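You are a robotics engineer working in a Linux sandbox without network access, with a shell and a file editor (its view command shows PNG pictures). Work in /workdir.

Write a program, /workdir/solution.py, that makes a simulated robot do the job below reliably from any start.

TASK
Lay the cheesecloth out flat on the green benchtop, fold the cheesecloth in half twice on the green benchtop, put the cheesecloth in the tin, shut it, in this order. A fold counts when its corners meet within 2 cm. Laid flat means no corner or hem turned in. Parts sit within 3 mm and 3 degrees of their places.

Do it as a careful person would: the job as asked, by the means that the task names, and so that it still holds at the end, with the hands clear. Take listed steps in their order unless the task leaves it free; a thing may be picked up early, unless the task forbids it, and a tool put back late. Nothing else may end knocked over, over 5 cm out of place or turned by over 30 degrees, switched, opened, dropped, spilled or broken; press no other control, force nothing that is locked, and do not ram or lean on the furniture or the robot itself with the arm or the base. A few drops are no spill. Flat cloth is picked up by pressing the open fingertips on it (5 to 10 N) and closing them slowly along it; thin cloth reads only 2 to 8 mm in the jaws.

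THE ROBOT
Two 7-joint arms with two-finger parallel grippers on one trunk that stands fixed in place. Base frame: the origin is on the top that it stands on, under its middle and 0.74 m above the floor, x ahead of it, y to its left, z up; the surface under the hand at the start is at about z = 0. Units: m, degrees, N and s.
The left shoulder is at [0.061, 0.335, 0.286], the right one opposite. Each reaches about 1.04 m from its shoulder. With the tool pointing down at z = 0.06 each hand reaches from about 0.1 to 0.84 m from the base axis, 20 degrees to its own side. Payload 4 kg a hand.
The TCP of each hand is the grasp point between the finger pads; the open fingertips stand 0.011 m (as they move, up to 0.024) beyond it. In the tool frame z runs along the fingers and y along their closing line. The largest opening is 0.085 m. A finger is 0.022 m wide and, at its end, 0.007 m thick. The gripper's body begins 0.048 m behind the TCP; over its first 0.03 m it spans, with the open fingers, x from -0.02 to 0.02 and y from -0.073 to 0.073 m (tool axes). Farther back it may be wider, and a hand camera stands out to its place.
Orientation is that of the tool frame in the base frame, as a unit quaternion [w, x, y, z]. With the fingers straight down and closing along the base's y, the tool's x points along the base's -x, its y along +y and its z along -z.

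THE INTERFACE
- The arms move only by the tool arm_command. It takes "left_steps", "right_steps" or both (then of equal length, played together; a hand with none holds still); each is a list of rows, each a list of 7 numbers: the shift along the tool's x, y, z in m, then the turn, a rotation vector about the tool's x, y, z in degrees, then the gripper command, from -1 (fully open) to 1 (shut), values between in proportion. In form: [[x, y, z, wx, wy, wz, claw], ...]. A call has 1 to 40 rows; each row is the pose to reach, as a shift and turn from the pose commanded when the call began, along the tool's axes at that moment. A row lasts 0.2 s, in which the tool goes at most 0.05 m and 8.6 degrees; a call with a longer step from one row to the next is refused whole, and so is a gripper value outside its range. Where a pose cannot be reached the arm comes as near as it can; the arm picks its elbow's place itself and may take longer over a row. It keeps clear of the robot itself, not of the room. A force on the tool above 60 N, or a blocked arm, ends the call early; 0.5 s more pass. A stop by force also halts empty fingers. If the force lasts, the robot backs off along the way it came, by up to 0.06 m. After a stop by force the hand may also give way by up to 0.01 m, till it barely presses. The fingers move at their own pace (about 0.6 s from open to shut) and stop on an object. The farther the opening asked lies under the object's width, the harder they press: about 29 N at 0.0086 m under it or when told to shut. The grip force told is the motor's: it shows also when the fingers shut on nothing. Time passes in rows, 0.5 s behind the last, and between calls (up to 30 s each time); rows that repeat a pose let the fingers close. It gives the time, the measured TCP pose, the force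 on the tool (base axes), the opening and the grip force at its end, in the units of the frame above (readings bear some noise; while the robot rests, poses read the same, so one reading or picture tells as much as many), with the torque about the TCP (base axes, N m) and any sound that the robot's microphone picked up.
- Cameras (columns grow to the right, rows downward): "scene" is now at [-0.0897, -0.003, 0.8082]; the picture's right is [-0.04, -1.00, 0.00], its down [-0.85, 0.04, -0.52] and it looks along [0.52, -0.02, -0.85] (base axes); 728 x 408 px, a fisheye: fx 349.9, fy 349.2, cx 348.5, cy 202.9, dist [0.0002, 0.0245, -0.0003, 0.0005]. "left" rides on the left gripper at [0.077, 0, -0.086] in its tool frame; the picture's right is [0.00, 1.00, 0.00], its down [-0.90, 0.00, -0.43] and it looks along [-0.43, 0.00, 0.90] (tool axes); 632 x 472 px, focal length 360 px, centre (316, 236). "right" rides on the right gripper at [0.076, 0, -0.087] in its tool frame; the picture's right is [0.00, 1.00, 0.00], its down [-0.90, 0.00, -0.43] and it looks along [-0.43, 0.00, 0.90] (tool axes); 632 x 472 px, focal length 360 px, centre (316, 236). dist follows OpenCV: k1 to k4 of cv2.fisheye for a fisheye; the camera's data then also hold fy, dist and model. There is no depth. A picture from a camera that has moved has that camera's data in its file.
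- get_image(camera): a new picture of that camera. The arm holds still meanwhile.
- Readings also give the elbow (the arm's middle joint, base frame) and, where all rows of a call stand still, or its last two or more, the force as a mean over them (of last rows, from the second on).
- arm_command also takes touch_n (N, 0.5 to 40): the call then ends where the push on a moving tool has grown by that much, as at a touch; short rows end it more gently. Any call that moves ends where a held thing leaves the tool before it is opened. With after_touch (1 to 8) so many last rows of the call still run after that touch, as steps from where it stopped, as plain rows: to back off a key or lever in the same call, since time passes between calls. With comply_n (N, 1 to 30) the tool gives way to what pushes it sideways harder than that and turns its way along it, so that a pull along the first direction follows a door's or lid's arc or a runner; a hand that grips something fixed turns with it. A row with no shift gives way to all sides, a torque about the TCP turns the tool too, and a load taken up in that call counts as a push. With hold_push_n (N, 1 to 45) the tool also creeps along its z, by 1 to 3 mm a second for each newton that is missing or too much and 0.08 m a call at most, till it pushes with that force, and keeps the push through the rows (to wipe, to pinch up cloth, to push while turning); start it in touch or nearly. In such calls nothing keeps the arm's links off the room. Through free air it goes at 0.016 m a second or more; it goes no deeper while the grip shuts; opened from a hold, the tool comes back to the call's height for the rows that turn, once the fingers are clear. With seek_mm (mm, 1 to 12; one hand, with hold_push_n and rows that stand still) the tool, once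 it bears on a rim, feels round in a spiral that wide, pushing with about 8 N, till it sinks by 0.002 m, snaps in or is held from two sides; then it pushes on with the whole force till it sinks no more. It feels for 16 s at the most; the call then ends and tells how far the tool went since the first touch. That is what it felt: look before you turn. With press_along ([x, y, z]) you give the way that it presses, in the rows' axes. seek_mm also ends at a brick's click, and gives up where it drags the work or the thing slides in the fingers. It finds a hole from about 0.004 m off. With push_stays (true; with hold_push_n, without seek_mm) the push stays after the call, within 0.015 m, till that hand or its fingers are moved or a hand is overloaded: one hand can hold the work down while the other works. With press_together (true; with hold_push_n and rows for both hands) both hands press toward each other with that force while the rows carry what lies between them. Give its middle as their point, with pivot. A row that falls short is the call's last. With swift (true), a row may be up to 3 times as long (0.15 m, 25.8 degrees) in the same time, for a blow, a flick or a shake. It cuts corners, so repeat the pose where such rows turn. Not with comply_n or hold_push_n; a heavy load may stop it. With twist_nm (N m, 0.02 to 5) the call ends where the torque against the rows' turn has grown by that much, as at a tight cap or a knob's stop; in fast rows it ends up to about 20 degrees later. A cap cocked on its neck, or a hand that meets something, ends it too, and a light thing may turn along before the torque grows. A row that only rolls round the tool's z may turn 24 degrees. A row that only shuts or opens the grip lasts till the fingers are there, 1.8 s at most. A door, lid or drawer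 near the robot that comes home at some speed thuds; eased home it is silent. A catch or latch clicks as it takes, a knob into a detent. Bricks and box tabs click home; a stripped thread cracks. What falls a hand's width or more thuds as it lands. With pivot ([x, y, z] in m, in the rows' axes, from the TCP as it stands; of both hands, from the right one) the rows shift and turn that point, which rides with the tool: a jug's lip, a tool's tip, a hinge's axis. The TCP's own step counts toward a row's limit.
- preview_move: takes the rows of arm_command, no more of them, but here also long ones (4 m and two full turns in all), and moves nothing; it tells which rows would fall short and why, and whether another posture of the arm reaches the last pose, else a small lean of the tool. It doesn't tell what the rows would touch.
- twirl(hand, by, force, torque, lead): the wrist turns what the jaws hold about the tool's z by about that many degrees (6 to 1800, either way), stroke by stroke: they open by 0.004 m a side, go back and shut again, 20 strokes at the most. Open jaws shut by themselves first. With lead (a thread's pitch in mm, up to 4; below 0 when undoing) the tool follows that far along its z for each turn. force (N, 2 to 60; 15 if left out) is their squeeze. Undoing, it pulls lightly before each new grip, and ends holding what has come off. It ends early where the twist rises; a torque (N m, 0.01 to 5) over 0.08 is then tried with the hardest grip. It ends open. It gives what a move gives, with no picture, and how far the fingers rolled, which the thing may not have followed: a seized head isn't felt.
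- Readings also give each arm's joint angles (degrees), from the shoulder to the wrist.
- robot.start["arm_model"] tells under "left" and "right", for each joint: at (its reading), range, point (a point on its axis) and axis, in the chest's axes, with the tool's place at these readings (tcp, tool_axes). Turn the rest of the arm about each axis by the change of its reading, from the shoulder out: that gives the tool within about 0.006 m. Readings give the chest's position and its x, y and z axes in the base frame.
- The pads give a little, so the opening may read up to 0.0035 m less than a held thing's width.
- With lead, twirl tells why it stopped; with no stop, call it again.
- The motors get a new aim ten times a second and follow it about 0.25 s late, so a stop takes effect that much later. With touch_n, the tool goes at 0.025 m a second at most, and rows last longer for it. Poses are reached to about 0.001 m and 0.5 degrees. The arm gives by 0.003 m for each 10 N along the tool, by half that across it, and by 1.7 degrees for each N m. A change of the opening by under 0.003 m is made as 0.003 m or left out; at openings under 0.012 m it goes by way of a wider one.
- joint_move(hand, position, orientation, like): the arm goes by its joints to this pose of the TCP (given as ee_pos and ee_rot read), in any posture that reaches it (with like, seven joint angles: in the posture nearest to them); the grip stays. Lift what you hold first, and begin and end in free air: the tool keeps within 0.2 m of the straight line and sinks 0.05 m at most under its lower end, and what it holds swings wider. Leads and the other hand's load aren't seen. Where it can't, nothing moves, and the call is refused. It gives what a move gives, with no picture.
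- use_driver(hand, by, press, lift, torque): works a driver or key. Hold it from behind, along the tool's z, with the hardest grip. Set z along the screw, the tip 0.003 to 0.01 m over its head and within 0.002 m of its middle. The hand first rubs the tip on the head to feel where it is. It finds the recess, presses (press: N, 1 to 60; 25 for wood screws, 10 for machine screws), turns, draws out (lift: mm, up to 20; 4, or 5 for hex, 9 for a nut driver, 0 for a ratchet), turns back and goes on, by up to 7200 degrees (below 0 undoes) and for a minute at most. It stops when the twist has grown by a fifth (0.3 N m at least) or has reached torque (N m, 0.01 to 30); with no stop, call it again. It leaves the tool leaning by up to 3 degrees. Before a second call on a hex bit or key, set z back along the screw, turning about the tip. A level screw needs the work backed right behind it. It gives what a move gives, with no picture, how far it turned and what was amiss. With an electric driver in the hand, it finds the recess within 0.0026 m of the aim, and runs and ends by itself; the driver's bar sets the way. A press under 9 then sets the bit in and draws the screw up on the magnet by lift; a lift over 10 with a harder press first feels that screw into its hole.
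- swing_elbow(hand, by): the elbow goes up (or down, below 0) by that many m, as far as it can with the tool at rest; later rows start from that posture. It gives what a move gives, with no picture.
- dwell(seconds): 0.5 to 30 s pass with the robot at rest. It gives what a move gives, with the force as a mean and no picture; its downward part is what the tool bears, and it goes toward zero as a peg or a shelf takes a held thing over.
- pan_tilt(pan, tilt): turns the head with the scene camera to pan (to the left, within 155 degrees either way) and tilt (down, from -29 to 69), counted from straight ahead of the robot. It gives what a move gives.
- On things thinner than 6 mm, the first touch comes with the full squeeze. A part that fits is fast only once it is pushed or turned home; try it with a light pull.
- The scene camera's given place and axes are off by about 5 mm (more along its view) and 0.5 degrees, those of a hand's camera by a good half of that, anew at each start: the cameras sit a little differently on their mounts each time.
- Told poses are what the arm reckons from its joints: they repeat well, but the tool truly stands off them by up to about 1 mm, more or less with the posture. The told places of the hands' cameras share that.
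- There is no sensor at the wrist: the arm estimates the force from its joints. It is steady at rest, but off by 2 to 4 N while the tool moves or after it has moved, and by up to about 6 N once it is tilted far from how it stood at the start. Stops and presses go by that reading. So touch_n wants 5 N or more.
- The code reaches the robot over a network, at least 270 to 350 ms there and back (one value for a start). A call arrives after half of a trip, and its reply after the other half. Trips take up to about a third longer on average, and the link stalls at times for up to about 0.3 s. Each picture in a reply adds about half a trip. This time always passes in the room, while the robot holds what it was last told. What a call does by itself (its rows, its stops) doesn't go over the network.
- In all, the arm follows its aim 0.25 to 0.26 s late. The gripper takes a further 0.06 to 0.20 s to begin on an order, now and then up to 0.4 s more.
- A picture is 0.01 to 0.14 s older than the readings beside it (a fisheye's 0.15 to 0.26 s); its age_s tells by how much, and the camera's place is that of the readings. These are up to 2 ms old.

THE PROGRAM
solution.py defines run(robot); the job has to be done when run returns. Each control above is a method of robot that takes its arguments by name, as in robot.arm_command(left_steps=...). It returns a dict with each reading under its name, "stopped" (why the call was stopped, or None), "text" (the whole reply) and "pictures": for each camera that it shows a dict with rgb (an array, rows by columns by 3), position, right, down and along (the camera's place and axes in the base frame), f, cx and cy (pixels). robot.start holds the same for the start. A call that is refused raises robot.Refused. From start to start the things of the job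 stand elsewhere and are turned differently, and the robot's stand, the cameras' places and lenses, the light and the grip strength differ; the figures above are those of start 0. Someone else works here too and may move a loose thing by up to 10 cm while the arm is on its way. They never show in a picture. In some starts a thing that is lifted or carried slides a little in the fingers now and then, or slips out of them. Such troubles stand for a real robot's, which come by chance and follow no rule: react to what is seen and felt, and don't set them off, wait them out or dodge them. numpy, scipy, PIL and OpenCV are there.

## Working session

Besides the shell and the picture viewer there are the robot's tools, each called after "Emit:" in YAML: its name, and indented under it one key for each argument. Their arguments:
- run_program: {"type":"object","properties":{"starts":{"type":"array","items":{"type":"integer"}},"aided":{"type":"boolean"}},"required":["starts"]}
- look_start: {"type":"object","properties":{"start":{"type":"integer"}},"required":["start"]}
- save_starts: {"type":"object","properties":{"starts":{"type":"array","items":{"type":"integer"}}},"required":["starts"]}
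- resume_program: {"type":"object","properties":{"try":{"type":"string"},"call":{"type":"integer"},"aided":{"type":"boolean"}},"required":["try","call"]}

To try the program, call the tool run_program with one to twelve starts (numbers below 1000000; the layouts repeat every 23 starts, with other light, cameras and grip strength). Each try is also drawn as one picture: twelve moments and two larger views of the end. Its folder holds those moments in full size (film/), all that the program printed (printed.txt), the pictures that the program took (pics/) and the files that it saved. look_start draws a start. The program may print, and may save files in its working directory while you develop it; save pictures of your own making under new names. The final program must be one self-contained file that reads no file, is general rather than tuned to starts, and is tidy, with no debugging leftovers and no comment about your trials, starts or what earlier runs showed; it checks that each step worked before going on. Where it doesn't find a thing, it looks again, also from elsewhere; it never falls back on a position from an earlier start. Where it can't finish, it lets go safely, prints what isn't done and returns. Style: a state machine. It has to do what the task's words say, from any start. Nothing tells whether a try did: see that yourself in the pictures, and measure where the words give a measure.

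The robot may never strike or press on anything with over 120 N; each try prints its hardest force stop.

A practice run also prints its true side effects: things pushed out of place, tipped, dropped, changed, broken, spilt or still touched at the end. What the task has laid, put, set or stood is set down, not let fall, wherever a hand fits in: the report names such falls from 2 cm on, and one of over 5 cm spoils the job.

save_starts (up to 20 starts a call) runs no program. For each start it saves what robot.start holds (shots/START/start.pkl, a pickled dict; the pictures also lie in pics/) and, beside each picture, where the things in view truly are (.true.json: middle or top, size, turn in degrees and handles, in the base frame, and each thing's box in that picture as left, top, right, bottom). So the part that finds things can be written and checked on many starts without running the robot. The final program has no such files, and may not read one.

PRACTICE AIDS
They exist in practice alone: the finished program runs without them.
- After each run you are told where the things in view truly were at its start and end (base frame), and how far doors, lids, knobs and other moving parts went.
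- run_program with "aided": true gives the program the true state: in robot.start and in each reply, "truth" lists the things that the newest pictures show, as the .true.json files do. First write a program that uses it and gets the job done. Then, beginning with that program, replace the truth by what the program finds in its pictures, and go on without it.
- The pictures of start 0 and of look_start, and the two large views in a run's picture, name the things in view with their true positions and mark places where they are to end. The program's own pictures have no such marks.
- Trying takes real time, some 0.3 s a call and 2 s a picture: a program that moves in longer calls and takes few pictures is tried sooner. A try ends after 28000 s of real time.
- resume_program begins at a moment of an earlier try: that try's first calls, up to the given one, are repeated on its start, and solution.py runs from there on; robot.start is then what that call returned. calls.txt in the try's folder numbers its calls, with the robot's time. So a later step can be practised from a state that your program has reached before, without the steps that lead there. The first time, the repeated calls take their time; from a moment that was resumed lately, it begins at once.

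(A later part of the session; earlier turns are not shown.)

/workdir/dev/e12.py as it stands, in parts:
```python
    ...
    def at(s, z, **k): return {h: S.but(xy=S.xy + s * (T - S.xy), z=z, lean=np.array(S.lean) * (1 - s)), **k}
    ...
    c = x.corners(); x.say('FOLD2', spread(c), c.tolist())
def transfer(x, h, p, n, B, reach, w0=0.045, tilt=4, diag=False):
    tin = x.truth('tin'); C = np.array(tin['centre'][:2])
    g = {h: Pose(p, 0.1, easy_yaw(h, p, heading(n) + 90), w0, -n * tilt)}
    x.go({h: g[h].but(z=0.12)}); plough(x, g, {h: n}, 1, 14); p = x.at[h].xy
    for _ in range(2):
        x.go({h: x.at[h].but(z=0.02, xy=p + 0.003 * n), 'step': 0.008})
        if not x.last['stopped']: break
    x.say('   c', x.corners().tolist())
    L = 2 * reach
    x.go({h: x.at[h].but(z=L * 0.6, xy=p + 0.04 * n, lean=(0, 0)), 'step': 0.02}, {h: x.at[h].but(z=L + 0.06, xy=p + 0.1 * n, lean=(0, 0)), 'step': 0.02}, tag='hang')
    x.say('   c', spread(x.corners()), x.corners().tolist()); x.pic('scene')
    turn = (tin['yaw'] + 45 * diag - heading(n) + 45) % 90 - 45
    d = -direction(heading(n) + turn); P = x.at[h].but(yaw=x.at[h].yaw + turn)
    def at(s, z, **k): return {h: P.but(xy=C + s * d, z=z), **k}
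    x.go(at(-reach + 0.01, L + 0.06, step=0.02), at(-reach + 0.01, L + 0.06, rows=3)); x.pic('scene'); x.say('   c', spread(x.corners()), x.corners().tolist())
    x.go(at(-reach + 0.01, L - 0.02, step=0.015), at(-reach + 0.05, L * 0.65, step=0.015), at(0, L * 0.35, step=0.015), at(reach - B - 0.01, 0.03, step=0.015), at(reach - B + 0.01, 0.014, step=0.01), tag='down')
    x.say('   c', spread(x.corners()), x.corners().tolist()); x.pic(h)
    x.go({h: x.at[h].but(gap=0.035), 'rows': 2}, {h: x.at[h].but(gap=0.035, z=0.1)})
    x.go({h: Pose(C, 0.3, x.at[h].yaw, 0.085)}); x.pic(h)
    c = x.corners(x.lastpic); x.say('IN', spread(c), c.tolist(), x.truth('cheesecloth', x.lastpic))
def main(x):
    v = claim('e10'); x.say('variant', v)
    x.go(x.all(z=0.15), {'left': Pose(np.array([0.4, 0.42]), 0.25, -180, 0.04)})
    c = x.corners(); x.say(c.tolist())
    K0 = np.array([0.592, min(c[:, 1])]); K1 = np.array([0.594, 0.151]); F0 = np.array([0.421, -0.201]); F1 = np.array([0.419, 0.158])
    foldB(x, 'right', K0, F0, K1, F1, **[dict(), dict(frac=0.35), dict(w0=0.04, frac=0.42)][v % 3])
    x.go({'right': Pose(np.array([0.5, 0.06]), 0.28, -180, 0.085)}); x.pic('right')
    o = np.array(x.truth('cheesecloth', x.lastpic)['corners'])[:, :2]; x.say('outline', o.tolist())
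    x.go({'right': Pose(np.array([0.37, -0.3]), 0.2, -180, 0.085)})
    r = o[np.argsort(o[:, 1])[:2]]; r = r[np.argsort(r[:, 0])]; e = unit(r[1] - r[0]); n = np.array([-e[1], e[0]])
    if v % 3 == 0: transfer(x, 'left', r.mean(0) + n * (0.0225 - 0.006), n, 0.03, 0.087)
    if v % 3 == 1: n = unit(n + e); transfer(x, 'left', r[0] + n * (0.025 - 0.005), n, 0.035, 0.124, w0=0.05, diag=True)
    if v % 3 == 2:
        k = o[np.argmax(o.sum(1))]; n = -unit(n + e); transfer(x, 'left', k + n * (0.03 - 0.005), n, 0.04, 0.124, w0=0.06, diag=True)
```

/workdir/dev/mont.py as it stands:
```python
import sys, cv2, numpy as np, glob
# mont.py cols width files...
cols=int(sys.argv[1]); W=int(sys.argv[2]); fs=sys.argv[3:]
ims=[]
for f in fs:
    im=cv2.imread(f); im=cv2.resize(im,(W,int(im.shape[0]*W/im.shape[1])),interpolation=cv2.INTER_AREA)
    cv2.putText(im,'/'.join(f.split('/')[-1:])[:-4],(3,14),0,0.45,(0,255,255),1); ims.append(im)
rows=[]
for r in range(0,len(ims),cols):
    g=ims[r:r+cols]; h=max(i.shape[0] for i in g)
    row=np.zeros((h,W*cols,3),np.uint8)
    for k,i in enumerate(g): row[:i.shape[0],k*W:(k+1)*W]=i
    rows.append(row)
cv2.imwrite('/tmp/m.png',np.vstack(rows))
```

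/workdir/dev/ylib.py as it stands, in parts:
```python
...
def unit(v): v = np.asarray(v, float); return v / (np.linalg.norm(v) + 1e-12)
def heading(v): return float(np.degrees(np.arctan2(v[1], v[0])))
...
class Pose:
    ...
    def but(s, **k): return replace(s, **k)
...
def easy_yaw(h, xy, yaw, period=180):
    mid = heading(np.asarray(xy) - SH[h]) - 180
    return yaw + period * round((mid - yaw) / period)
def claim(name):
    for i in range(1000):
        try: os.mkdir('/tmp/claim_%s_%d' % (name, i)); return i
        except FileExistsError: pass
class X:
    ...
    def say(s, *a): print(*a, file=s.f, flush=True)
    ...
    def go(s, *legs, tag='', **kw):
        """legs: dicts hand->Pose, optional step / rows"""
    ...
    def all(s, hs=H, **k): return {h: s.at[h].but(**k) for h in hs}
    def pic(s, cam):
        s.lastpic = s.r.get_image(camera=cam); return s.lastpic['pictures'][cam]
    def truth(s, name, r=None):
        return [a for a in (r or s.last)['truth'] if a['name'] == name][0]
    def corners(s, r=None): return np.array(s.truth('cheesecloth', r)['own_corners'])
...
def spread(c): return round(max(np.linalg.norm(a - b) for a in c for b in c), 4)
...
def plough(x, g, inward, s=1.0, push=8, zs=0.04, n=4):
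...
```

View /tmp/m.png

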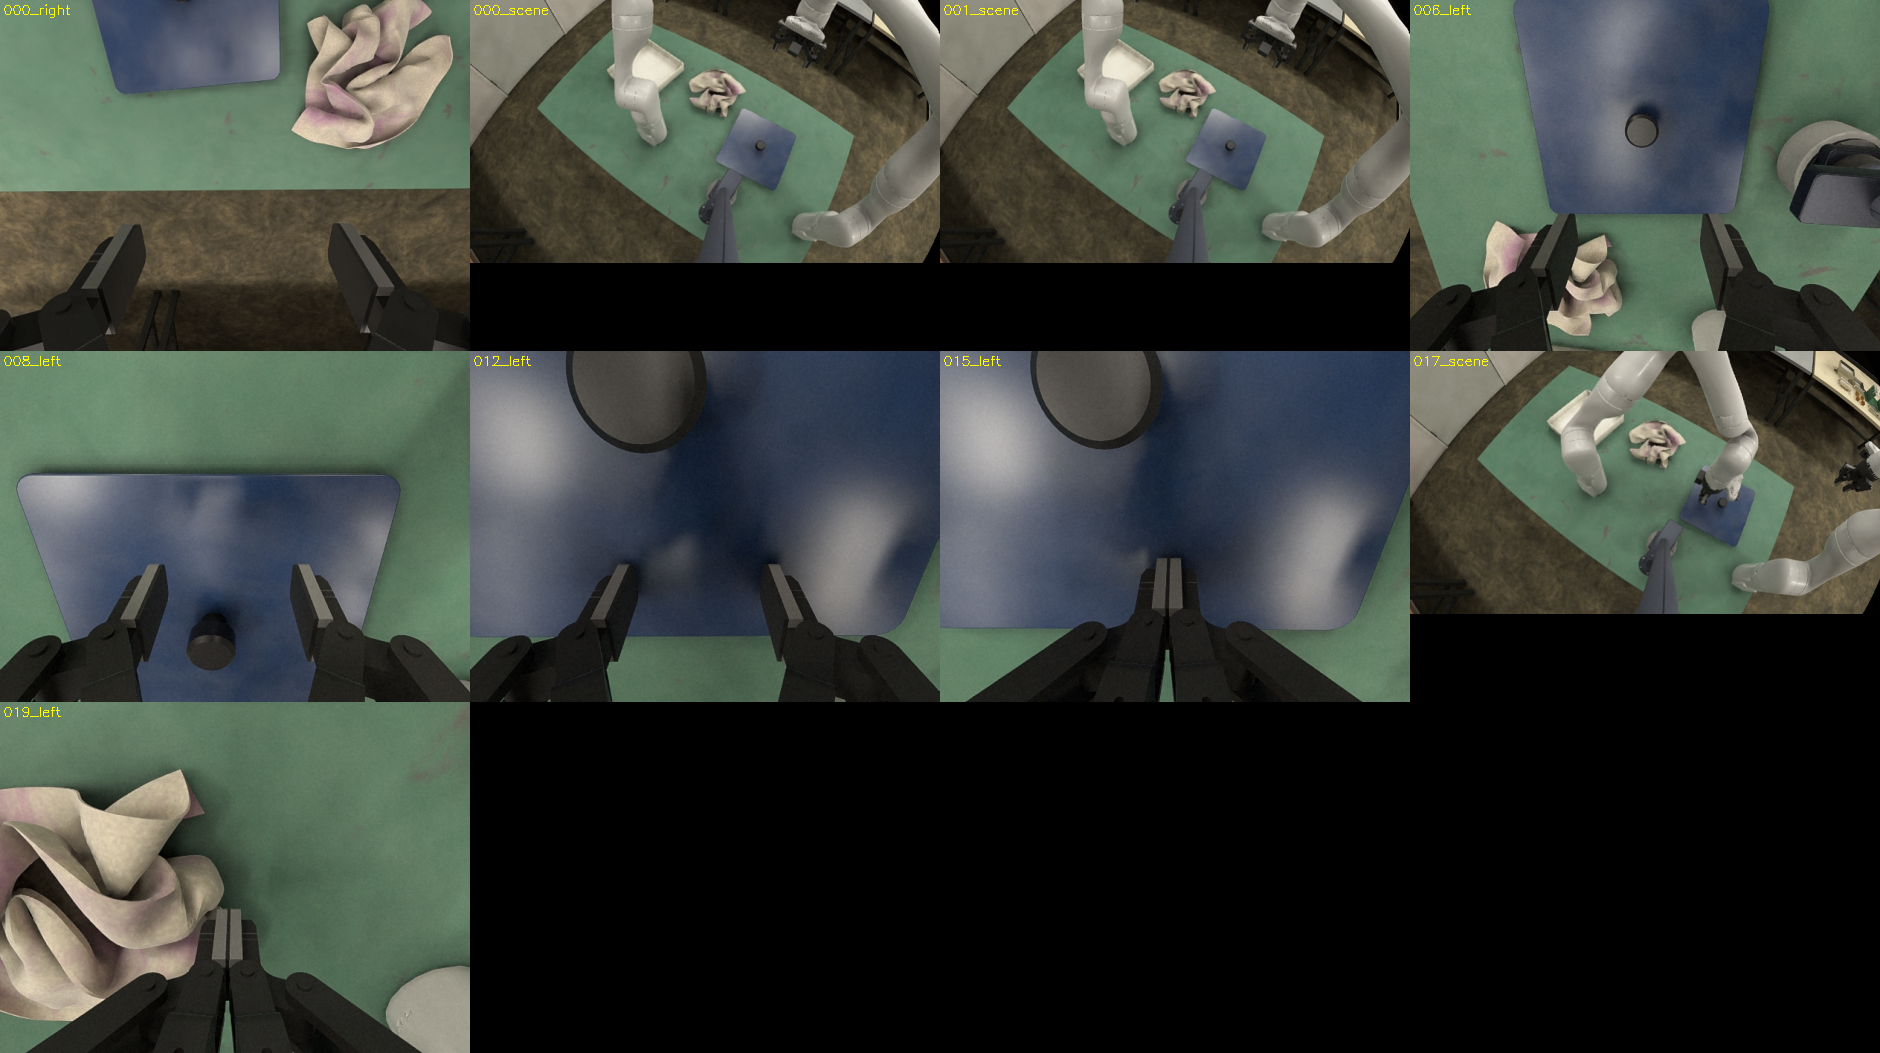

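```bash
cd /workdir/dev; python - <<'EOF'
s=open('e12.py').read()
s=s[:s.index('def main')]
s=s.replace("    x.go({h: x.at[h].but(gap=0.035), 'rows': 2}, {h: x.at[h].but(gap=0.035, z=0.1)})\n","""    x.go({h: x.at[h].but(gap=0.03), 'rows': 2}); x.say('   open', spread(x.corners()), x.corners().tolist())
    if sweep: x.go({h: x.at[h].but(xy=x.at[h].xy + sweep * d), 'step': 0.008}); x.say('   swept', spread(x.corners()), x.corners().tolist())
    x.go({h: x.at[h].but(z=0.06)})
    pat(x, h, x.corners()[:, :2].mean(0) + (C - x.corners()[:, :2].mean(0)) * 0.12, 0.004)
""").replace("diag=False):","diag=False, sweep=0, m=0):")
s+='''
def pat(x, h, p, z0=0., gap=0.0):
    P = x.at[h].but(xy=p, gap=gap)
    x.go({h: P.but(z=0.05)}, {h: P.but(z=0.02 + z0), 'step': 0.015}, {h: P.but(z=z0), 'step': 0.007}, {h: P.but(z=z0), 'rows': 2}, tag='pat')
    x.go({h: P.but(z=0.05), 'step': 0.02}); x.say('PAT', spread(x.corners()), x.corners().tolist())
def main(x):
    v = claim('e13'); x.say('variant', v)
    x.pic('right'); o = np.array(x.truth('cheesecloth', x.lastpic)['corners'])[:, :2]
    pat(x, 'right', np.array([0.595, 0.151]) - [[0.013, 0.01], [0.015, 0.02], [0.013, 0.01]][v], gap=[0, 0.02, 0][v])
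    if v == 0: pat(x, 'right', np.array([0.595, 0.151]) - [0.013, 0.025])
    x.go({'right': Pose(np.array([0.37, -0.3]), 0.2, -180, 0.085)})
    r = o[np.argsort(o[:, 1])[:2]]; r = r[np.argsort(r[:, 0])]; e = unit(r[1] - r[0]); n = np.array([-e[1], e[0]])
    if v == 1: n = unit(n + e); transfer(x, 'left', r[0] + n * (0.03 - 0.003), n, 0.045, 0.124, w0=0.06, diag=True)
    else:
        k = o[np.argmax(o.sum(1))]; n = -unit(n + e); w0 = [0.05, 0, 0.06][v]; transfer(x, 'left', k + n * (w0 / 2 - 0.003), n, w0 - 0.005, 0.124, w0=w0, diag=True, sweep=[0.02, 0, 0.02][v])
'''
open('e13.py','w').write(s)
EOF
cat ylib.py e13.py > ../solution.py; rm -rf /tmp/claim_*
```

```text
(no output)
```

Emit:
resume_program:
  try: "023_start157"
  call: 101
  aided: true

```text
start 157: the program ran to its end; ended at 279 s after 24 calls; force stops 0; side effects: none; picture: runs/025_start157/film.png
truly, at the start (base frame, m): cheesecloth middle [0.406, -0.018, 0.02], its own corners [[0.323, -0.079, 0.001], [0.369, 0.035, 0.001], [0.383, 0.098, 0.041], [0.464, -0.122, 0.002]], 27% lying open; green benchtop top [0.28, -0.05, 0.0], turned -90.0 degrees; cloth tin top [0.471, 0.386, 0.004], turned -83.0 degrees; tin middle [0.471, 0.386, 0.023], turned -83.0 degrees; blue tin lid middle [0.35, -0.439, 0.022], turned -59.0 degrees
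truly, at the end (base frame, m): cheesecloth middle [0.477, 0.402, 0.008], its own corners [[0.558, 0.491, 0.009], [0.543, 0.492, 0.01], [0.545, 0.464, 0.005], [0.556, 0.484, 0.023]], 26% lying open; green benchtop top [0.28, -0.05, 0.0], turned -90.0 degrees; cloth tin top [0.471, 0.386, 0.004], turned -83.0 degrees; tin middle [0.471, 0.386, 0.023], turned -83.0 degrees; blue tin lid middle [0.35, -0.439, 0.022], turned -59.0 degrees
```

Emit:
resume_program:
  try: "023_start157"
  call: 101
  aided: true

```text
start 157: the program ran to its end; ended at 276 s after 21 calls; force stops 0; side effects: none; picture: runs/026_start157/film.png
truly, at the start (base frame, m): cheesecloth middle [0.406, -0.018, 0.02], its own corners [[0.323, -0.079, 0.001], [0.369, 0.035, 0.001], [0.383, 0.098, 0.041], [0.464, -0.122, 0.002]], 27% lying open; green benchtop top [0.28, -0.05, 0.0], turned -90.0 degrees; cloth tin top [0.471, 0.386, 0.004], turned -83.0 degrees; tin middle [0.471, 0.386, 0.023], turned -83.0 degrees; blue tin lid middle [0.35, -0.439, 0.022], turned -59.0 degrees
truly, at the end (base frame, m): cheesecloth middle [0.456, 0.372, 0.013], its own corners [[0.512, 0.464, 0.009], [0.498, 0.464, 0.009], [0.498, 0.454, 0.005], [0.519, 0.455, 0.022]], 24% lying open; green benchtop top [0.28, -0.05, 0.0], turned -90.0 degrees; cloth tin top [0.471, 0.386, 0.004], turned -83.0 degrees; tin middle [0.471, 0.386, 0.023], turned -83.0 degrees; blue tin lid middle [0.35, -0.439, 0.022], turned -59.0 degrees
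```

Emit:
resume_program:
  try: "023_start157"
  call: 101
  aided: true

```text
start 157: the program ran to its end; ended at 274 s after 22 calls; force stops 0; side effects: none; picture: runs/027_start157/film.png
truly, at the start (base frame, m): cheesecloth middle [0.406, -0.018, 0.02], its own corners [[0.323, -0.079, 0.001], [0.369, 0.035, 0.001], [0.383, 0.098, 0.041], [0.464, -0.122, 0.002]], 27% lying open; green benchtop top [0.28, -0.05, 0.0], turned -90.0 degrees; cloth tin top [0.471, 0.386, 0.004], turned -83.0 degrees; tin middle [0.471, 0.386, 0.023], turned -83.0 degrees; blue tin lid middle [0.35, -0.439, 0.022], turned -59.0 degrees
truly, at the end (base frame, m): cheesecloth middle [0.476, 0.395, 0.01], its own corners [[0.547, 0.488, 0.005], [0.533, 0.488, 0.009], [0.539, 0.486, 0.005], [0.544, 0.481, 0.027]], 25% lying open; green benchtop top [0.28, -0.05, 0.0], turned -90.0 degrees; cloth tin top [0.471, 0.386, 0.004], turned -83.0 degrees; tin middle [0.471, 0.386, 0.023], turned -83.0 degrees; blue tin lid middle [0.35, -0.439, 0.022], turned -59.0 degrees
```

```bash
cd /workdir; for r in runs/02[5-7]*; do echo == $r; grep -v -e SHORT -e ^press -e ^hang -e ^down $r/log.txt | cut -c1-150; done; python dev/mont.py 6 316 $(for r in runs/02[5-7]*; do ls $r/pics/*t.png | tail -2; done)
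```

```text
== runs/025_start157
variant 0
pat      t=230.2  ('l', [0.4, 0.42, 0.25], [0.0, 1.3, 0.8], 0.0393, 19) ('r', [0.582, 0.143, 0.005], [-0.3, -1.1, 8.0], 0.0, -29)
PAT 0.0193 [[0.599, 0.149, 0.005], [0.592, 0.152, 0.005], [0.596, 0.151, 0.001], [0.59, 0.144, 0.018]]
pat      t=234.2  ('l', [0.4, 0.42, 0.25], [0.2, 1.3, 0.7], 0.0393, 19) ('r', [0.583, 0.127, 0.005], [-0.9, -0.9, 8.4], 0.0, -26)
PAT 0.0191 [[0.599, 0.149, 0.005], [0.592, 0.152, 0.005], [0.596, 0.151, 0.001], [0.591, 0.144, 0.018]]
plough   t=249.3  ('l', [0.569, 0.115, 0.002], [2.8, 3.2, 12.7], 0.004, 31) ('r', [0.373, -0.3, 0.2], [0.1, -0.5, -0.7], 0.0851, 11)
   c [[0.565, 0.113, 0.024], [0.557, 0.121, 0.022], [0.56, 0.118, 0.01], [0.569, 0.109, 0.048]]
   c 0.039 [[0.499, 0.045, 0.322], [0.491, 0.054, 0.32], [0.494, 0.051, 0.309], [0.501, 0.041, 0.346]]
   c 0.0392 [[0.404, 0.296, 0.32], [0.395, 0.303, 0.318], [0.399, 0.301, 0.307], [0.407, 0.291, 0.344]]
   c 0.0392 [[0.528, 0.456, 0.029], [0.519, 0.463, 0.027], [0.523, 0.461, 0.016], [0.531, 0.451, 0.053]]
   open 0.0482 [[0.536, 0.466, 0.026], [0.527, 0.473, 0.026], [0.54, 0.462, 0.008], [0.532, 0.45, 0.054]]
   swept 0.0413 [[0.548, 0.482, 0.029], [0.536, 0.486, 0.02], [0.543, 0.472, 0.005], [0.543, 0.467, 0.046]]
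pat      t=274.8  ('l', [0.537, 0.468, 0.008], [0.1, -0.1, 10.6], 0.0, 65) ('r', [0.373, -0.3, 0.2], [0.3, -0.5, -0.7], 0.0851, 11)
PAT 0.0302 [[0.558, 0.491, 0.009], [0.543, 0.492, 0.01], [0.545, 0.464, 0.005], [0.556, 0.484, 0.023]]
IN 0.0302 [[0.558, 0.491, 0.009], [0.543, 0.492, 0.01], [0.545, 0.464, 0.005], [0.556, 0.484, 0.023]] {'name': 'cheesecloth', 'centre': [0.477, 0.402,
== runs/026_start157
variant 1
pat      t=230.2  ('l', [0.4, 0.42, 0.25], [0.0, 1.3, 0.8], 0.0393, 19) ('r', [0.58, 0.133, 0.005], [0.1, -0.7, 8.3], 0.0201, -27)
PAT 0.0193 [[0.599, 0.149, 0.005], [0.592, 0.152, 0.005], [0.596, 0.151, 0.001], [0.59, 0.144, 0.018]]
plough   t=246.0  ('l', [0.463, 0.021, 0.002], [1.4, 0.5, 16.3], 0.0053, 0) ('r', [0.369, -0.299, 0.201], [-1.7, -0.5, 1.1], 0.0848, 10)
   c [[0.598, 0.15, 0.005], [0.591, 0.153, 0.005], [0.595, 0.152, 0.001], [0.59, 0.146, 0.018]]
   c 0.0326 [[0.524, 0.106, 0.116], [0.514, 0.104, 0.117], [0.517, 0.091, 0.109], [0.525, 0.117, 0.127]]
   c 0.0335 [[0.528, 0.488, 0.116], [0.52, 0.484, 0.116], [0.524, 0.472, 0.109], [0.528, 0.5, 0.127]]
   c 0.027 [[0.513, 0.462, 0.009], [0.499, 0.463, 0.009], [0.499, 0.453, 0.005], [0.52, 0.453, 0.022]]
   open 0.027 [[0.512, 0.464, 0.009], [0.498, 0.464, 0.009], [0.498, 0.454, 0.005], [0.519, 0.455, 0.022]]
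pat      t=271.6  ('l', [0.503, 0.451, 0.007], [0.5, 0.6, 10.0], 0.0, 54) ('r', [0.369, -0.299, 0.201], [-1.5, -0.5, 1.2], 0.0848, 10)
PAT 0.027 [[0.512, 0.464, 0.009], [0.498, 0.464, 0.009], [0.498, 0.454, 0.005], [0.519, 0.455, 0.022]]
IN 0.027 [[0.512, 0.464, 0.009], [0.498, 0.464, 0.009], [0.498, 0.454, 0.005], [0.519, 0.455, 0.022]] {'name': 'cheesecloth', 'centre': [0.456, 0.372,
== runs/027_start157
variant 2
pat      t=230.2  ('l', [0.4, 0.42, 0.25], [0.1, 1.2, 0.9], 0.0393, 19) ('r', [0.582, 0.143, 0.005], [0.0, -0.5, 8.8], 0.0, -28)
PAT 0.019 [[0.599, 0.148, 0.005], [0.592, 0.151, 0.005], [0.596, 0.15, 0.001], [0.59, 0.144, 0.018]]
plough   t=244.0  ('l', [0.563, 0.109, 0.002], [2.6, 3.0, 14.6], 0.0053, 30) ('r', [0.372, -0.3, 0.2], [-0.2, -0.7, 2.0], 0.0851, 12)
   c [[0.558, 0.107, 0.017], [0.55, 0.115, 0.022], [0.554, 0.111, 0.011], [0.555, 0.107, 0.058]]
   c 0.0474 [[0.493, 0.04, 0.316], [0.485, 0.048, 0.321], [0.489, 0.044, 0.309], [0.487, 0.038, 0.356]]
   c 0.0475 [[0.402, 0.297, 0.314], [0.393, 0.304, 0.319], [0.398, 0.301, 0.308], [0.397, 0.294, 0.355]]
   c 0.0474 [[0.522, 0.45, 0.021], [0.513, 0.456, 0.026], [0.518, 0.453, 0.014], [0.517, 0.447, 0.061]]
   open 0.0502 [[0.529, 0.459, 0.023], [0.52, 0.465, 0.027], [0.532, 0.457, 0.011], [0.516, 0.445, 0.057]]
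   swept 0.0481 [[0.54, 0.476, 0.023], [0.525, 0.476, 0.023], [0.539, 0.476, 0.005], [0.531, 0.461, 0.05]]
pat      t=269.3  ('l', [0.531, 0.469, 0.008], [0.1, 0.8, 6.5], 0.0, 66) ('r', [0.372, -0.3, 0.2], [-0.1, -0.7, 2.1], 0.0851, 12)
PAT 0.0233 [[0.547, 0.488, 0.005], [0.533, 0.488, 0.009], [0.539, 0.486, 0.005], [0.544, 0.481, 0.027]]
IN 0.0233 [[0.547, 0.488, 0.005], [0.533, 0.488, 0.009], [0.539, 0.486, 0.005], [0.544, 0.481, 0.027]] {'name': 'cheesecloth', 'centre': [0.476, 0.395
```

View /tmp/m.png

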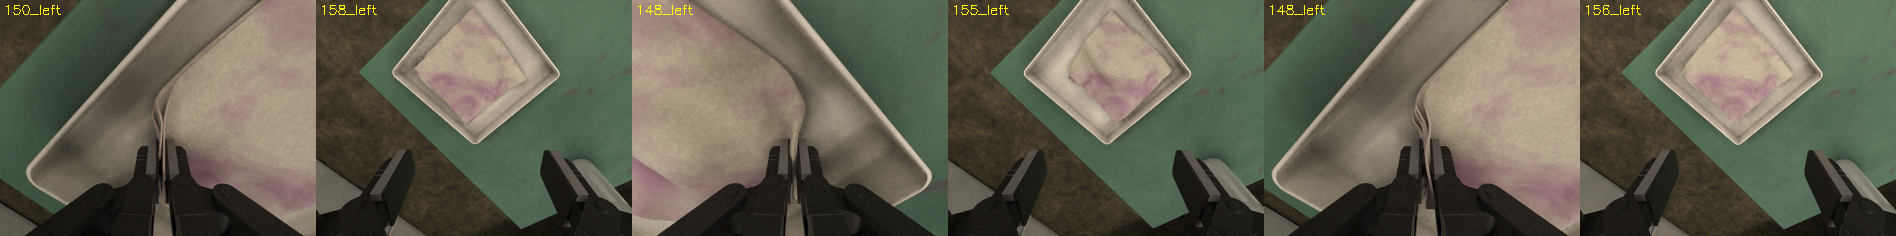

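```bash
cd /workdir/dev; cat > e15.py <<'EOF'
def foldC(x, h, K0, F0, K1, F1, frac=0.42, w0=0.04, m=0.006, tilt=3, hgt=0.10, zrel=0.010, lean=0, step=0.02, taut=False):
    B = w0 - m; u = unit((K1 + F1 - K0 - F0)); e = unit(F0 - K0); n = np.array([-e[1], e[0]]); n *= np.sign(n @ u)
    a = np.linalg.norm(F0 - K0) * frac
    p = K0 + a * e + (w0 / 2 - m) * n; T = K1 + a * unit(F1 - K1) - B * u
    g = {h: Pose(p, 0.1, easy_yaw(h, (p + T) / 2, heading(e)), w0, -n * tilt)}
    x.go({h: g[h].but(z=0.08)}); plough(x, g, {h: n}, 1, 14); p = x.at[h].xy
    x.go({h: x.at[h].but(z=0.02, xy=p + 0.005 * u), 'step': 0.008})
    S = x.at[h]
    def at(s, z, **k): return {h: S.but(xy=S.xy + s * (T - S.xy), z=z, lean=np.array(S.lean) * (1 - s) + u * lean * min(1, s * 1.6)), **k}
    if taut: x.go(*[at((1 - np.cos(t)) / 2, 0.135 * np.sin(t) + zrel, step=step) for t in np.radians([25, 50, 75, 100, 125, 150, 170, 180])], tag='fold')
    else: x.go(at(0.2, hgt * 0.7, step=step), at(0.5, hgt, step=step), at(0.8, hgt * 0.6, step=step), at(0.97, zrel + 0.015, step=step), at(1, zrel, step=0.007), tag='fold')
    x.say('   c', x.corners()[[0, 3]].tolist()); x.pic(h)
    x.go({**x.all(g, gap=0.03), 'rows': 2}); x.say('   c', x.corners()[[0, 3]].tolist())
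    x.go({h: x.at[h].but(xy=T + u * (B + 0.012), z=0.012 + lean * 0.0003), 'step': 0.008}); x.say('   c', x.corners()[[0, 3]].tolist())
    x.go(x.all(g, z=0.05)); x.say('FOLD2', spread(x.corners()), x.corners().tolist())
def pat(x, h, p, z0=0., gap=0.0, hold=2):
    P = x.at[h].but(xy=p, gap=gap, lean=(0, 0))
    x.go({h: P.but(z=0.05)}, {h: P.but(z=0.02 + z0), 'step': 0.015}, {h: P.but(z=z0), 'step': 0.007}, {h: P.but(z=z0), 'rows': hold})
    x.go({h: P.but(z=0.05), 'step': 0.02}); x.say('PAT', spread(x.corners()), x.corners().tolist())
def main(x):
    v = claim('e15'); kw = [dict(lean=32), dict(frac=0.2), dict(frac=0.6), dict(taut=True), dict(hgt=0.05), dict(step=0.048, taut=True), dict(zrel=0.045), dict(frac=0.2, lean=32)][v]; x.say('variant', kw)
    x.go({'right': x.at['right'].but(z=0.15), 'left': Pose(np.array([0.4, 0.42]), 0.25, -180, 0.04)})
    K0 = np.array([0.592, -0.196]); K1 = np.array([0.594, 0.151]); F0 = np.array([0.421, -0.201]); F1 = np.array([0.419, 0.158])
    foldC(x, 'right', K0, F0, K1, F1, **kw)
    pat(x, 'right', K1 - 0.013, z0=-0.004 if v == 0 else 0., hold=25 if v == 0 else 2)
    x.go({'right': Pose(np.array([0.5, 0.06]), 0.15, -180, 0.085)}); x.pic('right')
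EOF
cat ylib.py e15.py > ../solution.py; rm -rf /tmp/claim_*
```

```text
(no output)
```

Emit:
resume_program:
  try: "009_start157"
  call: 87
  aided: true

```text
start 157: the program ran to its end; ended at 231 s after 15 calls; force stops 0; side effects: none; picture: runs/028_start157/film.png
truly, at the start (base frame, m): cheesecloth middle [0.406, -0.018, 0.02], its own corners [[0.323, -0.079, 0.001], [0.369, 0.035, 0.001], [0.383, 0.098, 0.041], [0.464, -0.122, 0.002]], 27% lying open; green benchtop top [0.28, -0.05, 0.0], turned -90.0 degrees; cloth tin top [0.471, 0.386, 0.004], turned -83.0 degrees; tin middle [0.471, 0.386, 0.023], turned -83.0 degrees; blue tin lid middle [0.35, -0.439, 0.022], turned -59.0 degrees
truly, at the end (base frame, m): cheesecloth middle [0.511, 0.046, 0.005], its own corners [[0.591, 0.121, 0.008], [0.59, 0.147, 0.009], [0.595, 0.146, 0.001], [0.581, 0.105, 0.026]], 28% lying open; green benchtop top [0.28, -0.05, 0.0], turned -90.0 degrees; cloth tin top [0.471, 0.386, 0.004], turned -83.0 degrees; tin middle [0.471, 0.386, 0.023], turned -83.0 degrees; blue tin lid middle [0.35, -0.439, 0.022], turned -59.0 degrees
```

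Emit:
resume_program:
  try: "009_start157"
  call: 87
  aided: true

```text
start 157: the program ran to its end; ended at 227 s after 15 calls; force stops 0; side effects: none; picture: runs/029_start157/film.png
truly, at the start (base frame, m): cheesecloth middle [0.406, -0.018, 0.02], its own corners [[0.323, -0.079, 0.001], [0.369, 0.035, 0.001], [0.383, 0.098, 0.041], [0.464, -0.122, 0.002]], 27% lying open; green benchtop top [0.28, -0.05, 0.0], turned -90.0 degrees; cloth tin top [0.471, 0.386, 0.004], turned -83.0 degrees; tin middle [0.471, 0.386, 0.023], turned -83.0 degrees; blue tin lid middle [0.35, -0.439, 0.022], turned -59.0 degrees
truly, at the end (base frame, m): cheesecloth middle [0.518, 0.066, 0.006], its own corners [[0.597, 0.158, 0.005], [0.593, 0.156, 0.003], [0.597, 0.155, 0.001], [0.582, 0.151, 0.019]], 26% lying open; green benchtop top [0.28, -0.05, 0.0], turned -90.0 degrees; cloth tin top [0.471, 0.386, 0.004], turned -83.0 degrees; tin middle [0.471, 0.386, 0.023], turned -83.0 degrees; blue tin lid middle [0.35, -0.439, 0.022], turned -59.0 degrees
```

Emit:
resume_program:
  try: "009_start157"
  call: 87
  aided: true

```text
start 157: the program ran to its end; ended at 228 s after 15 calls; force stops 0; side effects: none; picture: runs/030_start157/film.png
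truly, at the start (base frame, m): cheesecloth middle [0.406, -0.018, 0.02], its own corners [[0.323, -0.079, 0.001], [0.369, 0.035, 0.001], [0.383, 0.098, 0.041], [0.464, -0.122, 0.002]], 27% lying open; green benchtop top [0.28, -0.05, 0.0], turned -90.0 degrees; cloth tin top [0.471, 0.386, 0.004], turned -83.0 degrees; tin middle [0.471, 0.386, 0.023], turned -83.0 degrees; blue tin lid middle [0.35, -0.439, 0.022], turned -59.0 degrees
truly, at the end (base frame, m): cheesecloth middle [0.509, 0.068, 0.004], its own corners [[0.599, 0.147, 0.004], [0.591, 0.151, 0.004], [0.594, 0.15, 0.001], [0.588, 0.143, 0.017]], 27% lying open; green benchtop top [0.28, -0.05, 0.0], turned -90.0 degrees; cloth tin top [0.471, 0.386, 0.004], turned -83.0 degrees; tin middle [0.471, 0.386, 0.023], turned -83.0 degrees; blue tin lid middle [0.35, -0.439, 0.022], turned -59.0 degrees
```

Emit:
resume_program:
  try: "009_start157"
  call: 87
  aided: true

```text
start 157: the program ran to its end; ended at 229 s after 15 calls; force stops 0; side effects: none; picture: runs/031_start157/film.png
truly, at the start (base frame, m): cheesecloth middle [0.406, -0.018, 0.02], its own corners [[0.323, -0.079, 0.001], [0.369, 0.035, 0.001], [0.383, 0.098, 0.041], [0.464, -0.122, 0.002]], 27% lying open; green benchtop top [0.28, -0.05, 0.0], turned -90.0 degrees; cloth tin top [0.471, 0.386, 0.004], turned -83.0 degrees; tin middle [0.471, 0.386, 0.023], turned -83.0 degrees; blue tin lid middle [0.35, -0.439, 0.022], turned -59.0 degrees
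truly, at the end (base frame, m): cheesecloth middle [0.512, 0.101, 0.005], its own corners [[0.589, 0.207, 0.017], [0.588, 0.18, 0.004], [0.592, 0.179, 0.001], [0.579, 0.119, 0.008]], 25% lying open; green benchtop top [0.28, -0.05, 0.0], turned -90.0 degrees; cloth tin top [0.471, 0.386, 0.004], turned -83.0 degrees; tin middle [0.471, 0.386, 0.023], turned -83.0 degrees; blue tin lid middle [0.35, -0.439, 0.022], turned -59.0 degrees
```

Emit:
resume_program:
  try: "009_start157"
  call: 87
  aided: true

```text
start 157: the program ran to its end; ended at 227 s after 15 calls; force stops 0; side effects: none; picture: runs/032_start157/film.png
truly, at the start (base frame, m): cheesecloth middle [0.406, -0.018, 0.02], its own corners [[0.323, -0.079, 0.001], [0.369, 0.035, 0.001], [0.383, 0.098, 0.041], [0.464, -0.122, 0.002]], 27% lying open; green benchtop top [0.28, -0.05, 0.0], turned -90.0 degrees; cloth tin top [0.471, 0.386, 0.004], turned -83.0 degrees; tin middle [0.471, 0.386, 0.023], turned -83.0 degrees; blue tin lid middle [0.35, -0.439, 0.022], turned -59.0 degrees
truly, at the end (base frame, m): cheesecloth middle [0.51, 0.068, 0.004], its own corners [[0.599, 0.148, 0.004], [0.591, 0.149, 0.003], [0.595, 0.148, 0.001], [0.591, 0.146, 0.018]], 26% lying open; green benchtop top [0.28, -0.05, 0.0], turned -90.0 degrees; cloth tin top [0.471, 0.386, 0.004], turned -83.0 degrees; tin middle [0.471, 0.386, 0.023], turned -83.0 degrees; blue tin lid middle [0.35, -0.439, 0.022], turned -59.0 degrees
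```

Emit:
resume_program:
  try: "009_start157"
  call: 87
  aided: true

```text
start 157: the program ran to its end; ended at 226 s after 15 calls; force stops 0; side effects: none; picture: runs/033_start157/film.png
truly, at the start (base frame, m): cheesecloth middle [0.406, -0.018, 0.02], its own corners [[0.323, -0.079, 0.001], [0.369, 0.035, 0.001], [0.383, 0.098, 0.041], [0.464, -0.122, 0.002]], 27% lying open; green benchtop top [0.28, -0.05, 0.0], turned -90.0 degrees; cloth tin top [0.471, 0.386, 0.004], turned -83.0 degrees; tin middle [0.471, 0.386, 0.023], turned -83.0 degrees; blue tin lid middle [0.35, -0.439, 0.022], turned -59.0 degrees
truly, at the end (base frame, m): cheesecloth middle [0.509, 0.079, 0.004], its own corners [[0.596, 0.177, 0.001], [0.592, 0.147, 0.002], [0.595, 0.146, 0.001], [0.582, 0.169, 0.013]], 27% lying open; green benchtop top [0.28, -0.05, 0.0], turned -90.0 degrees; cloth tin top [0.471, 0.386, 0.004], turned -83.0 degrees; tin middle [0.471, 0.386, 0.023], turned -83.0 degrees; blue tin lid middle [0.35, -0.439, 0.022], turned -59.0 degrees
```

Emit:
resume_program:
  try: "009_start157"
  call: 87
  aided: true

```text
start 157: the program ran to its end; ended at 228 s after 15 calls; force stops 0; side effects: none; picture: runs/034_start157/film.png
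truly, at the start (base frame, m): cheesecloth middle [0.406, -0.018, 0.02], its own corners [[0.323, -0.079, 0.001], [0.369, 0.035, 0.001], [0.383, 0.098, 0.041], [0.464, -0.122, 0.002]], 27% lying open; green benchtop top [0.28, -0.05, 0.0], turned -90.0 degrees; cloth tin top [0.471, 0.386, 0.004], turned -83.0 degrees; tin middle [0.471, 0.386, 0.023], turned -83.0 degrees; blue tin lid middle [0.35, -0.439, 0.022], turned -59.0 degrees
truly, at the end (base frame, m): cheesecloth middle [0.51, 0.076, 0.004], its own corners [[0.599, 0.169, 0.001], [0.592, 0.15, 0.004], [0.595, 0.149, 0.001], [0.588, 0.161, 0.018]], 27% lying open; green benchtop top [0.28, -0.05, 0.0], turned -90.0 degrees; cloth tin top [0.471, 0.386, 0.004], turned -83.0 degrees; tin middle [0.471, 0.386, 0.023], turned -83.0 degrees; blue tin lid middle [0.35, -0.439, 0.022], turned -59.0 degrees
```

Emit:
resume_program:
  try: "009_start157"
  call: 87
  aided: true

```text
start 157: the program ran to its end; ended at 226 s after 15 calls; force stops 0; side effects: none; picture: runs/035_start157/film.png
truly, at the start (base frame, m): cheesecloth middle [0.406, -0.018, 0.02], its own corners [[0.323, -0.079, 0.001], [0.369, 0.035, 0.001], [0.383, 0.098, 0.041], [0.464, -0.122, 0.002]], 27% lying open; green benchtop top [0.28, -0.05, 0.0], turned -90.0 degrees; cloth tin top [0.471, 0.386, 0.004], turned -83.0 degrees; tin middle [0.471, 0.386, 0.023], turned -83.0 degrees; blue tin lid middle [0.35, -0.439, 0.022], turned -59.0 degrees
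truly, at the end (base frame, m): cheesecloth middle [0.517, 0.043, 0.006], its own corners [[0.609, 0.104, 0.004], [0.585, 0.155, 0.012], [0.592, 0.155, 0.001], [0.583, 0.095, 0.016]], 29% lying open; green benchtop top [0.28, -0.05, 0.0], turned -90.0 degrees; cloth tin top [0.471, 0.386, 0.004], turned -83.0 degrees; tin middle [0.471, 0.386, 0.023], turned -83.0 degrees; blue tin lid middle [0.35, -0.439, 0.022], turned -59.0 degrees
```

```bash
cd /workdir; for r in runs/02[89]* runs/03[0-5]*; do echo == $r; grep -v -e ^press -e ^fold -e ^plough $r/log.txt | cut -c1-130; done; python dev/mont.py 6 316 $(for r in runs/02[89]* runs/03[0-5]*; do ls $r/pics/*t.png | tail -2; done)
```

```text
== runs/028_start157
variant {'lean': 32}
  SHORT right fold [0.521 0.066 0.056] Pose(xy=array([0.52220672, 0.11987173]), z=0.01, yaw=-178.3251620094708, gap=0.0, lean=arra
   c [[0.588, 0.074, 0.073], [0.569, 0.035, 0.048]]
   c [[0.591, 0.12, 0.011], [0.581, 0.105, 0.027]]
  SHORT right  [0.52  0.065 0.056] Pose(xy=array([0.52220672, 0.16587173]), z=0.0216, yaw=-178.3251620094708, gap=0.03, lean=array
   c [[0.591, 0.12, 0.011], [0.581, 0.105, 0.027]]
FOLD2 0.0505 [[0.591, 0.12, 0.011], [0.587, 0.146, 0.012], [0.595, 0.146, 0.001], [0.581, 0.105, 0.027]]
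PAT 0.05 [[0.591, 0.121, 0.008], [0.59, 0.147, 0.009], [0.595, 0.146, 0.001], [0.581, 0.105, 0.026]]
== runs/029_start157
variant {'frac': 0.2}
  SHORT right  [ 0.558 -0.156  0.012] Pose(xy=array([ 0.56047242, -0.15880622]), z=0.02, yaw=-178.3251620094708, gap=0.0, lean=arr
   c [[0.588, 0.128, 0.044], [0.579, 0.118, 0.026]]
   c [[0.594, 0.15, 0.023], [0.576, 0.119, 0.031]]
   c [[0.596, 0.157, 0.005], [0.577, 0.153, 0.032]]
FOLD2 0.0316 [[0.596, 0.157, 0.005], [0.593, 0.155, 0.003], [0.597, 0.154, 0.001], [0.58, 0.148, 0.027]]
PAT 0.0238 [[0.597, 0.158, 0.005], [0.593, 0.156, 0.003], [0.597, 0.155, 0.001], [0.582, 0.151, 0.019]]
== runs/030_start157
variant {'frac': 0.6}
   c [[0.59, 0.13, 0.04], [0.532, 0.073, 0.007]]
   c [[0.598, 0.147, 0.009], [0.586, 0.141, 0.022]]
   c [[0.599, 0.147, 0.004], [0.588, 0.143, 0.018]]
FOLD2 0.0205 [[0.599, 0.147, 0.004], [0.591, 0.151, 0.003], [0.594, 0.15, 0.001], [0.587, 0.143, 0.019]]
PAT 0.0185 [[0.599, 0.147, 0.004], [0.591, 0.151, 0.004], [0.594, 0.15, 0.001], [0.588, 0.143, 0.017]]
== runs/031_start157
variant {'taut': True}
   c [[0.59, 0.099, 0.027], [0.569, 0.093, 0.006]]
   c [[0.594, 0.102, 0.026], [0.571, 0.091, 0.007]]
   c [[0.589, 0.202, 0.026], [0.568, 0.127, 0.01]]
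FOLD2 0.0849 [[0.589, 0.206, 0.018], [0.588, 0.179, 0.004], [0.592, 0.179, 0.001], [0.57, 0.124, 0.007]]
PAT 0.089 [[0.589, 0.207, 0.017], [0.588, 0.18, 0.004], [0.592, 0.179, 0.001], [0.579, 0.119, 0.008]]
== runs/032_start157
variant {'hgt': 0.05}
   c [[0.586, 0.124, 0.047], [0.548, 0.074, 0.005]]
   c [[0.597, 0.146, 0.018], [0.582, 0.136, 0.034]]
   c [[0.599, 0.148, 0.004], [0.588, 0.146, 0.018]]
FOLD2 0.0194 [[0.599, 0.148, 0.004], [0.591, 0.149, 0.003], [0.595, 0.148, 0.001], [0.588, 0.146, 0.019]]
PAT 0.0176 [[0.599, 0.148, 0.004], [0.591, 0.149, 0.003], [0.595, 0.148, 0.001], [0.591, 0.146, 0.018]]
== runs/033_start157
variant {'step': 0.048, 'taut': True}
   c [[0.582, 0.092, 0.028], [0.567, 0.09, 0.006]]
   c [[0.587, 0.093, 0.024], [0.577, 0.086, 0.007]]
   c [[0.595, 0.177, 0.001], [0.578, 0.163, 0.016]]
FOLD2 0.03 [[0.595, 0.177, 0.001], [0.591, 0.148, 0.002], [0.595, 0.147, 0.001], [0.577, 0.165, 0.015]]
PAT 0.031 [[0.596, 0.177, 0.001], [0.592, 0.147, 0.002], [0.595, 0.146, 0.001], [0.58, 0.168, 0.015]]
== runs/034_start157
variant {'zrel': 0.045}
   c [[0.59, 0.097, 0.067], [0.555, 0.084, 0.028]]
   c [[0.599, 0.168, 0.001], [0.584, 0.155, 0.028]]
   c [[0.599, 0.168, 0.001], [0.587, 0.161, 0.019]]
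FOLD2 0.0231 [[0.599, 0.168, 0.001], [0.591, 0.149, 0.004], [0.595, 0.149, 0.001], [0.587, 0.161, 0.019]]
PAT 0.022 [[0.599, 0.169, 0.001], [0.592, 0.15, 0.004], [0.595, 0.149, 0.001], [0.588, 0.161, 0.018]]
== runs/035_start157
variant {'frac': 0.2, 'lean': 32}
  SHORT right  [ 0.557 -0.158  0.013] Pose(xy=array([ 0.56032925, -0.15915241]), z=0.02, yaw=-178.3251620094708, gap=0.0, lean=arr
  SHORT right fold [0.56  0.04  0.071] Pose(xy=array([0.55981272, 0.11836749]), z=0.01, yaw=-178.3251620094708, gap=0.0, lean=arra
   c [[0.589, 0.064, 0.092], [0.579, 0.047, 0.084]]
   c [[0.609, 0.103, 0.004], [0.583, 0.095, 0.016]]
  SHORT right  [0.56  0.04  0.071] Pose(xy=array([0.55981272, 0.16436749]), z=0.0216, yaw=-178.69653279848424, gap=0.03, lean=arra
   c [[0.609, 0.103, 0.004], [0.583, 0.095, 0.016]]
FOLD2 0.0626 [[0.609, 0.103, 0.004], [0.583, 0.155, 0.014], [0.593, 0.155, 0.001], [0.583, 0.095, 0.016]]
PAT 0.0625 [[0.609, 0.104, 0.004], [0.585, 0.155, 0.012], [0.592, 0.155, 0.001], [0.583, 0.095, 0.016]]
```

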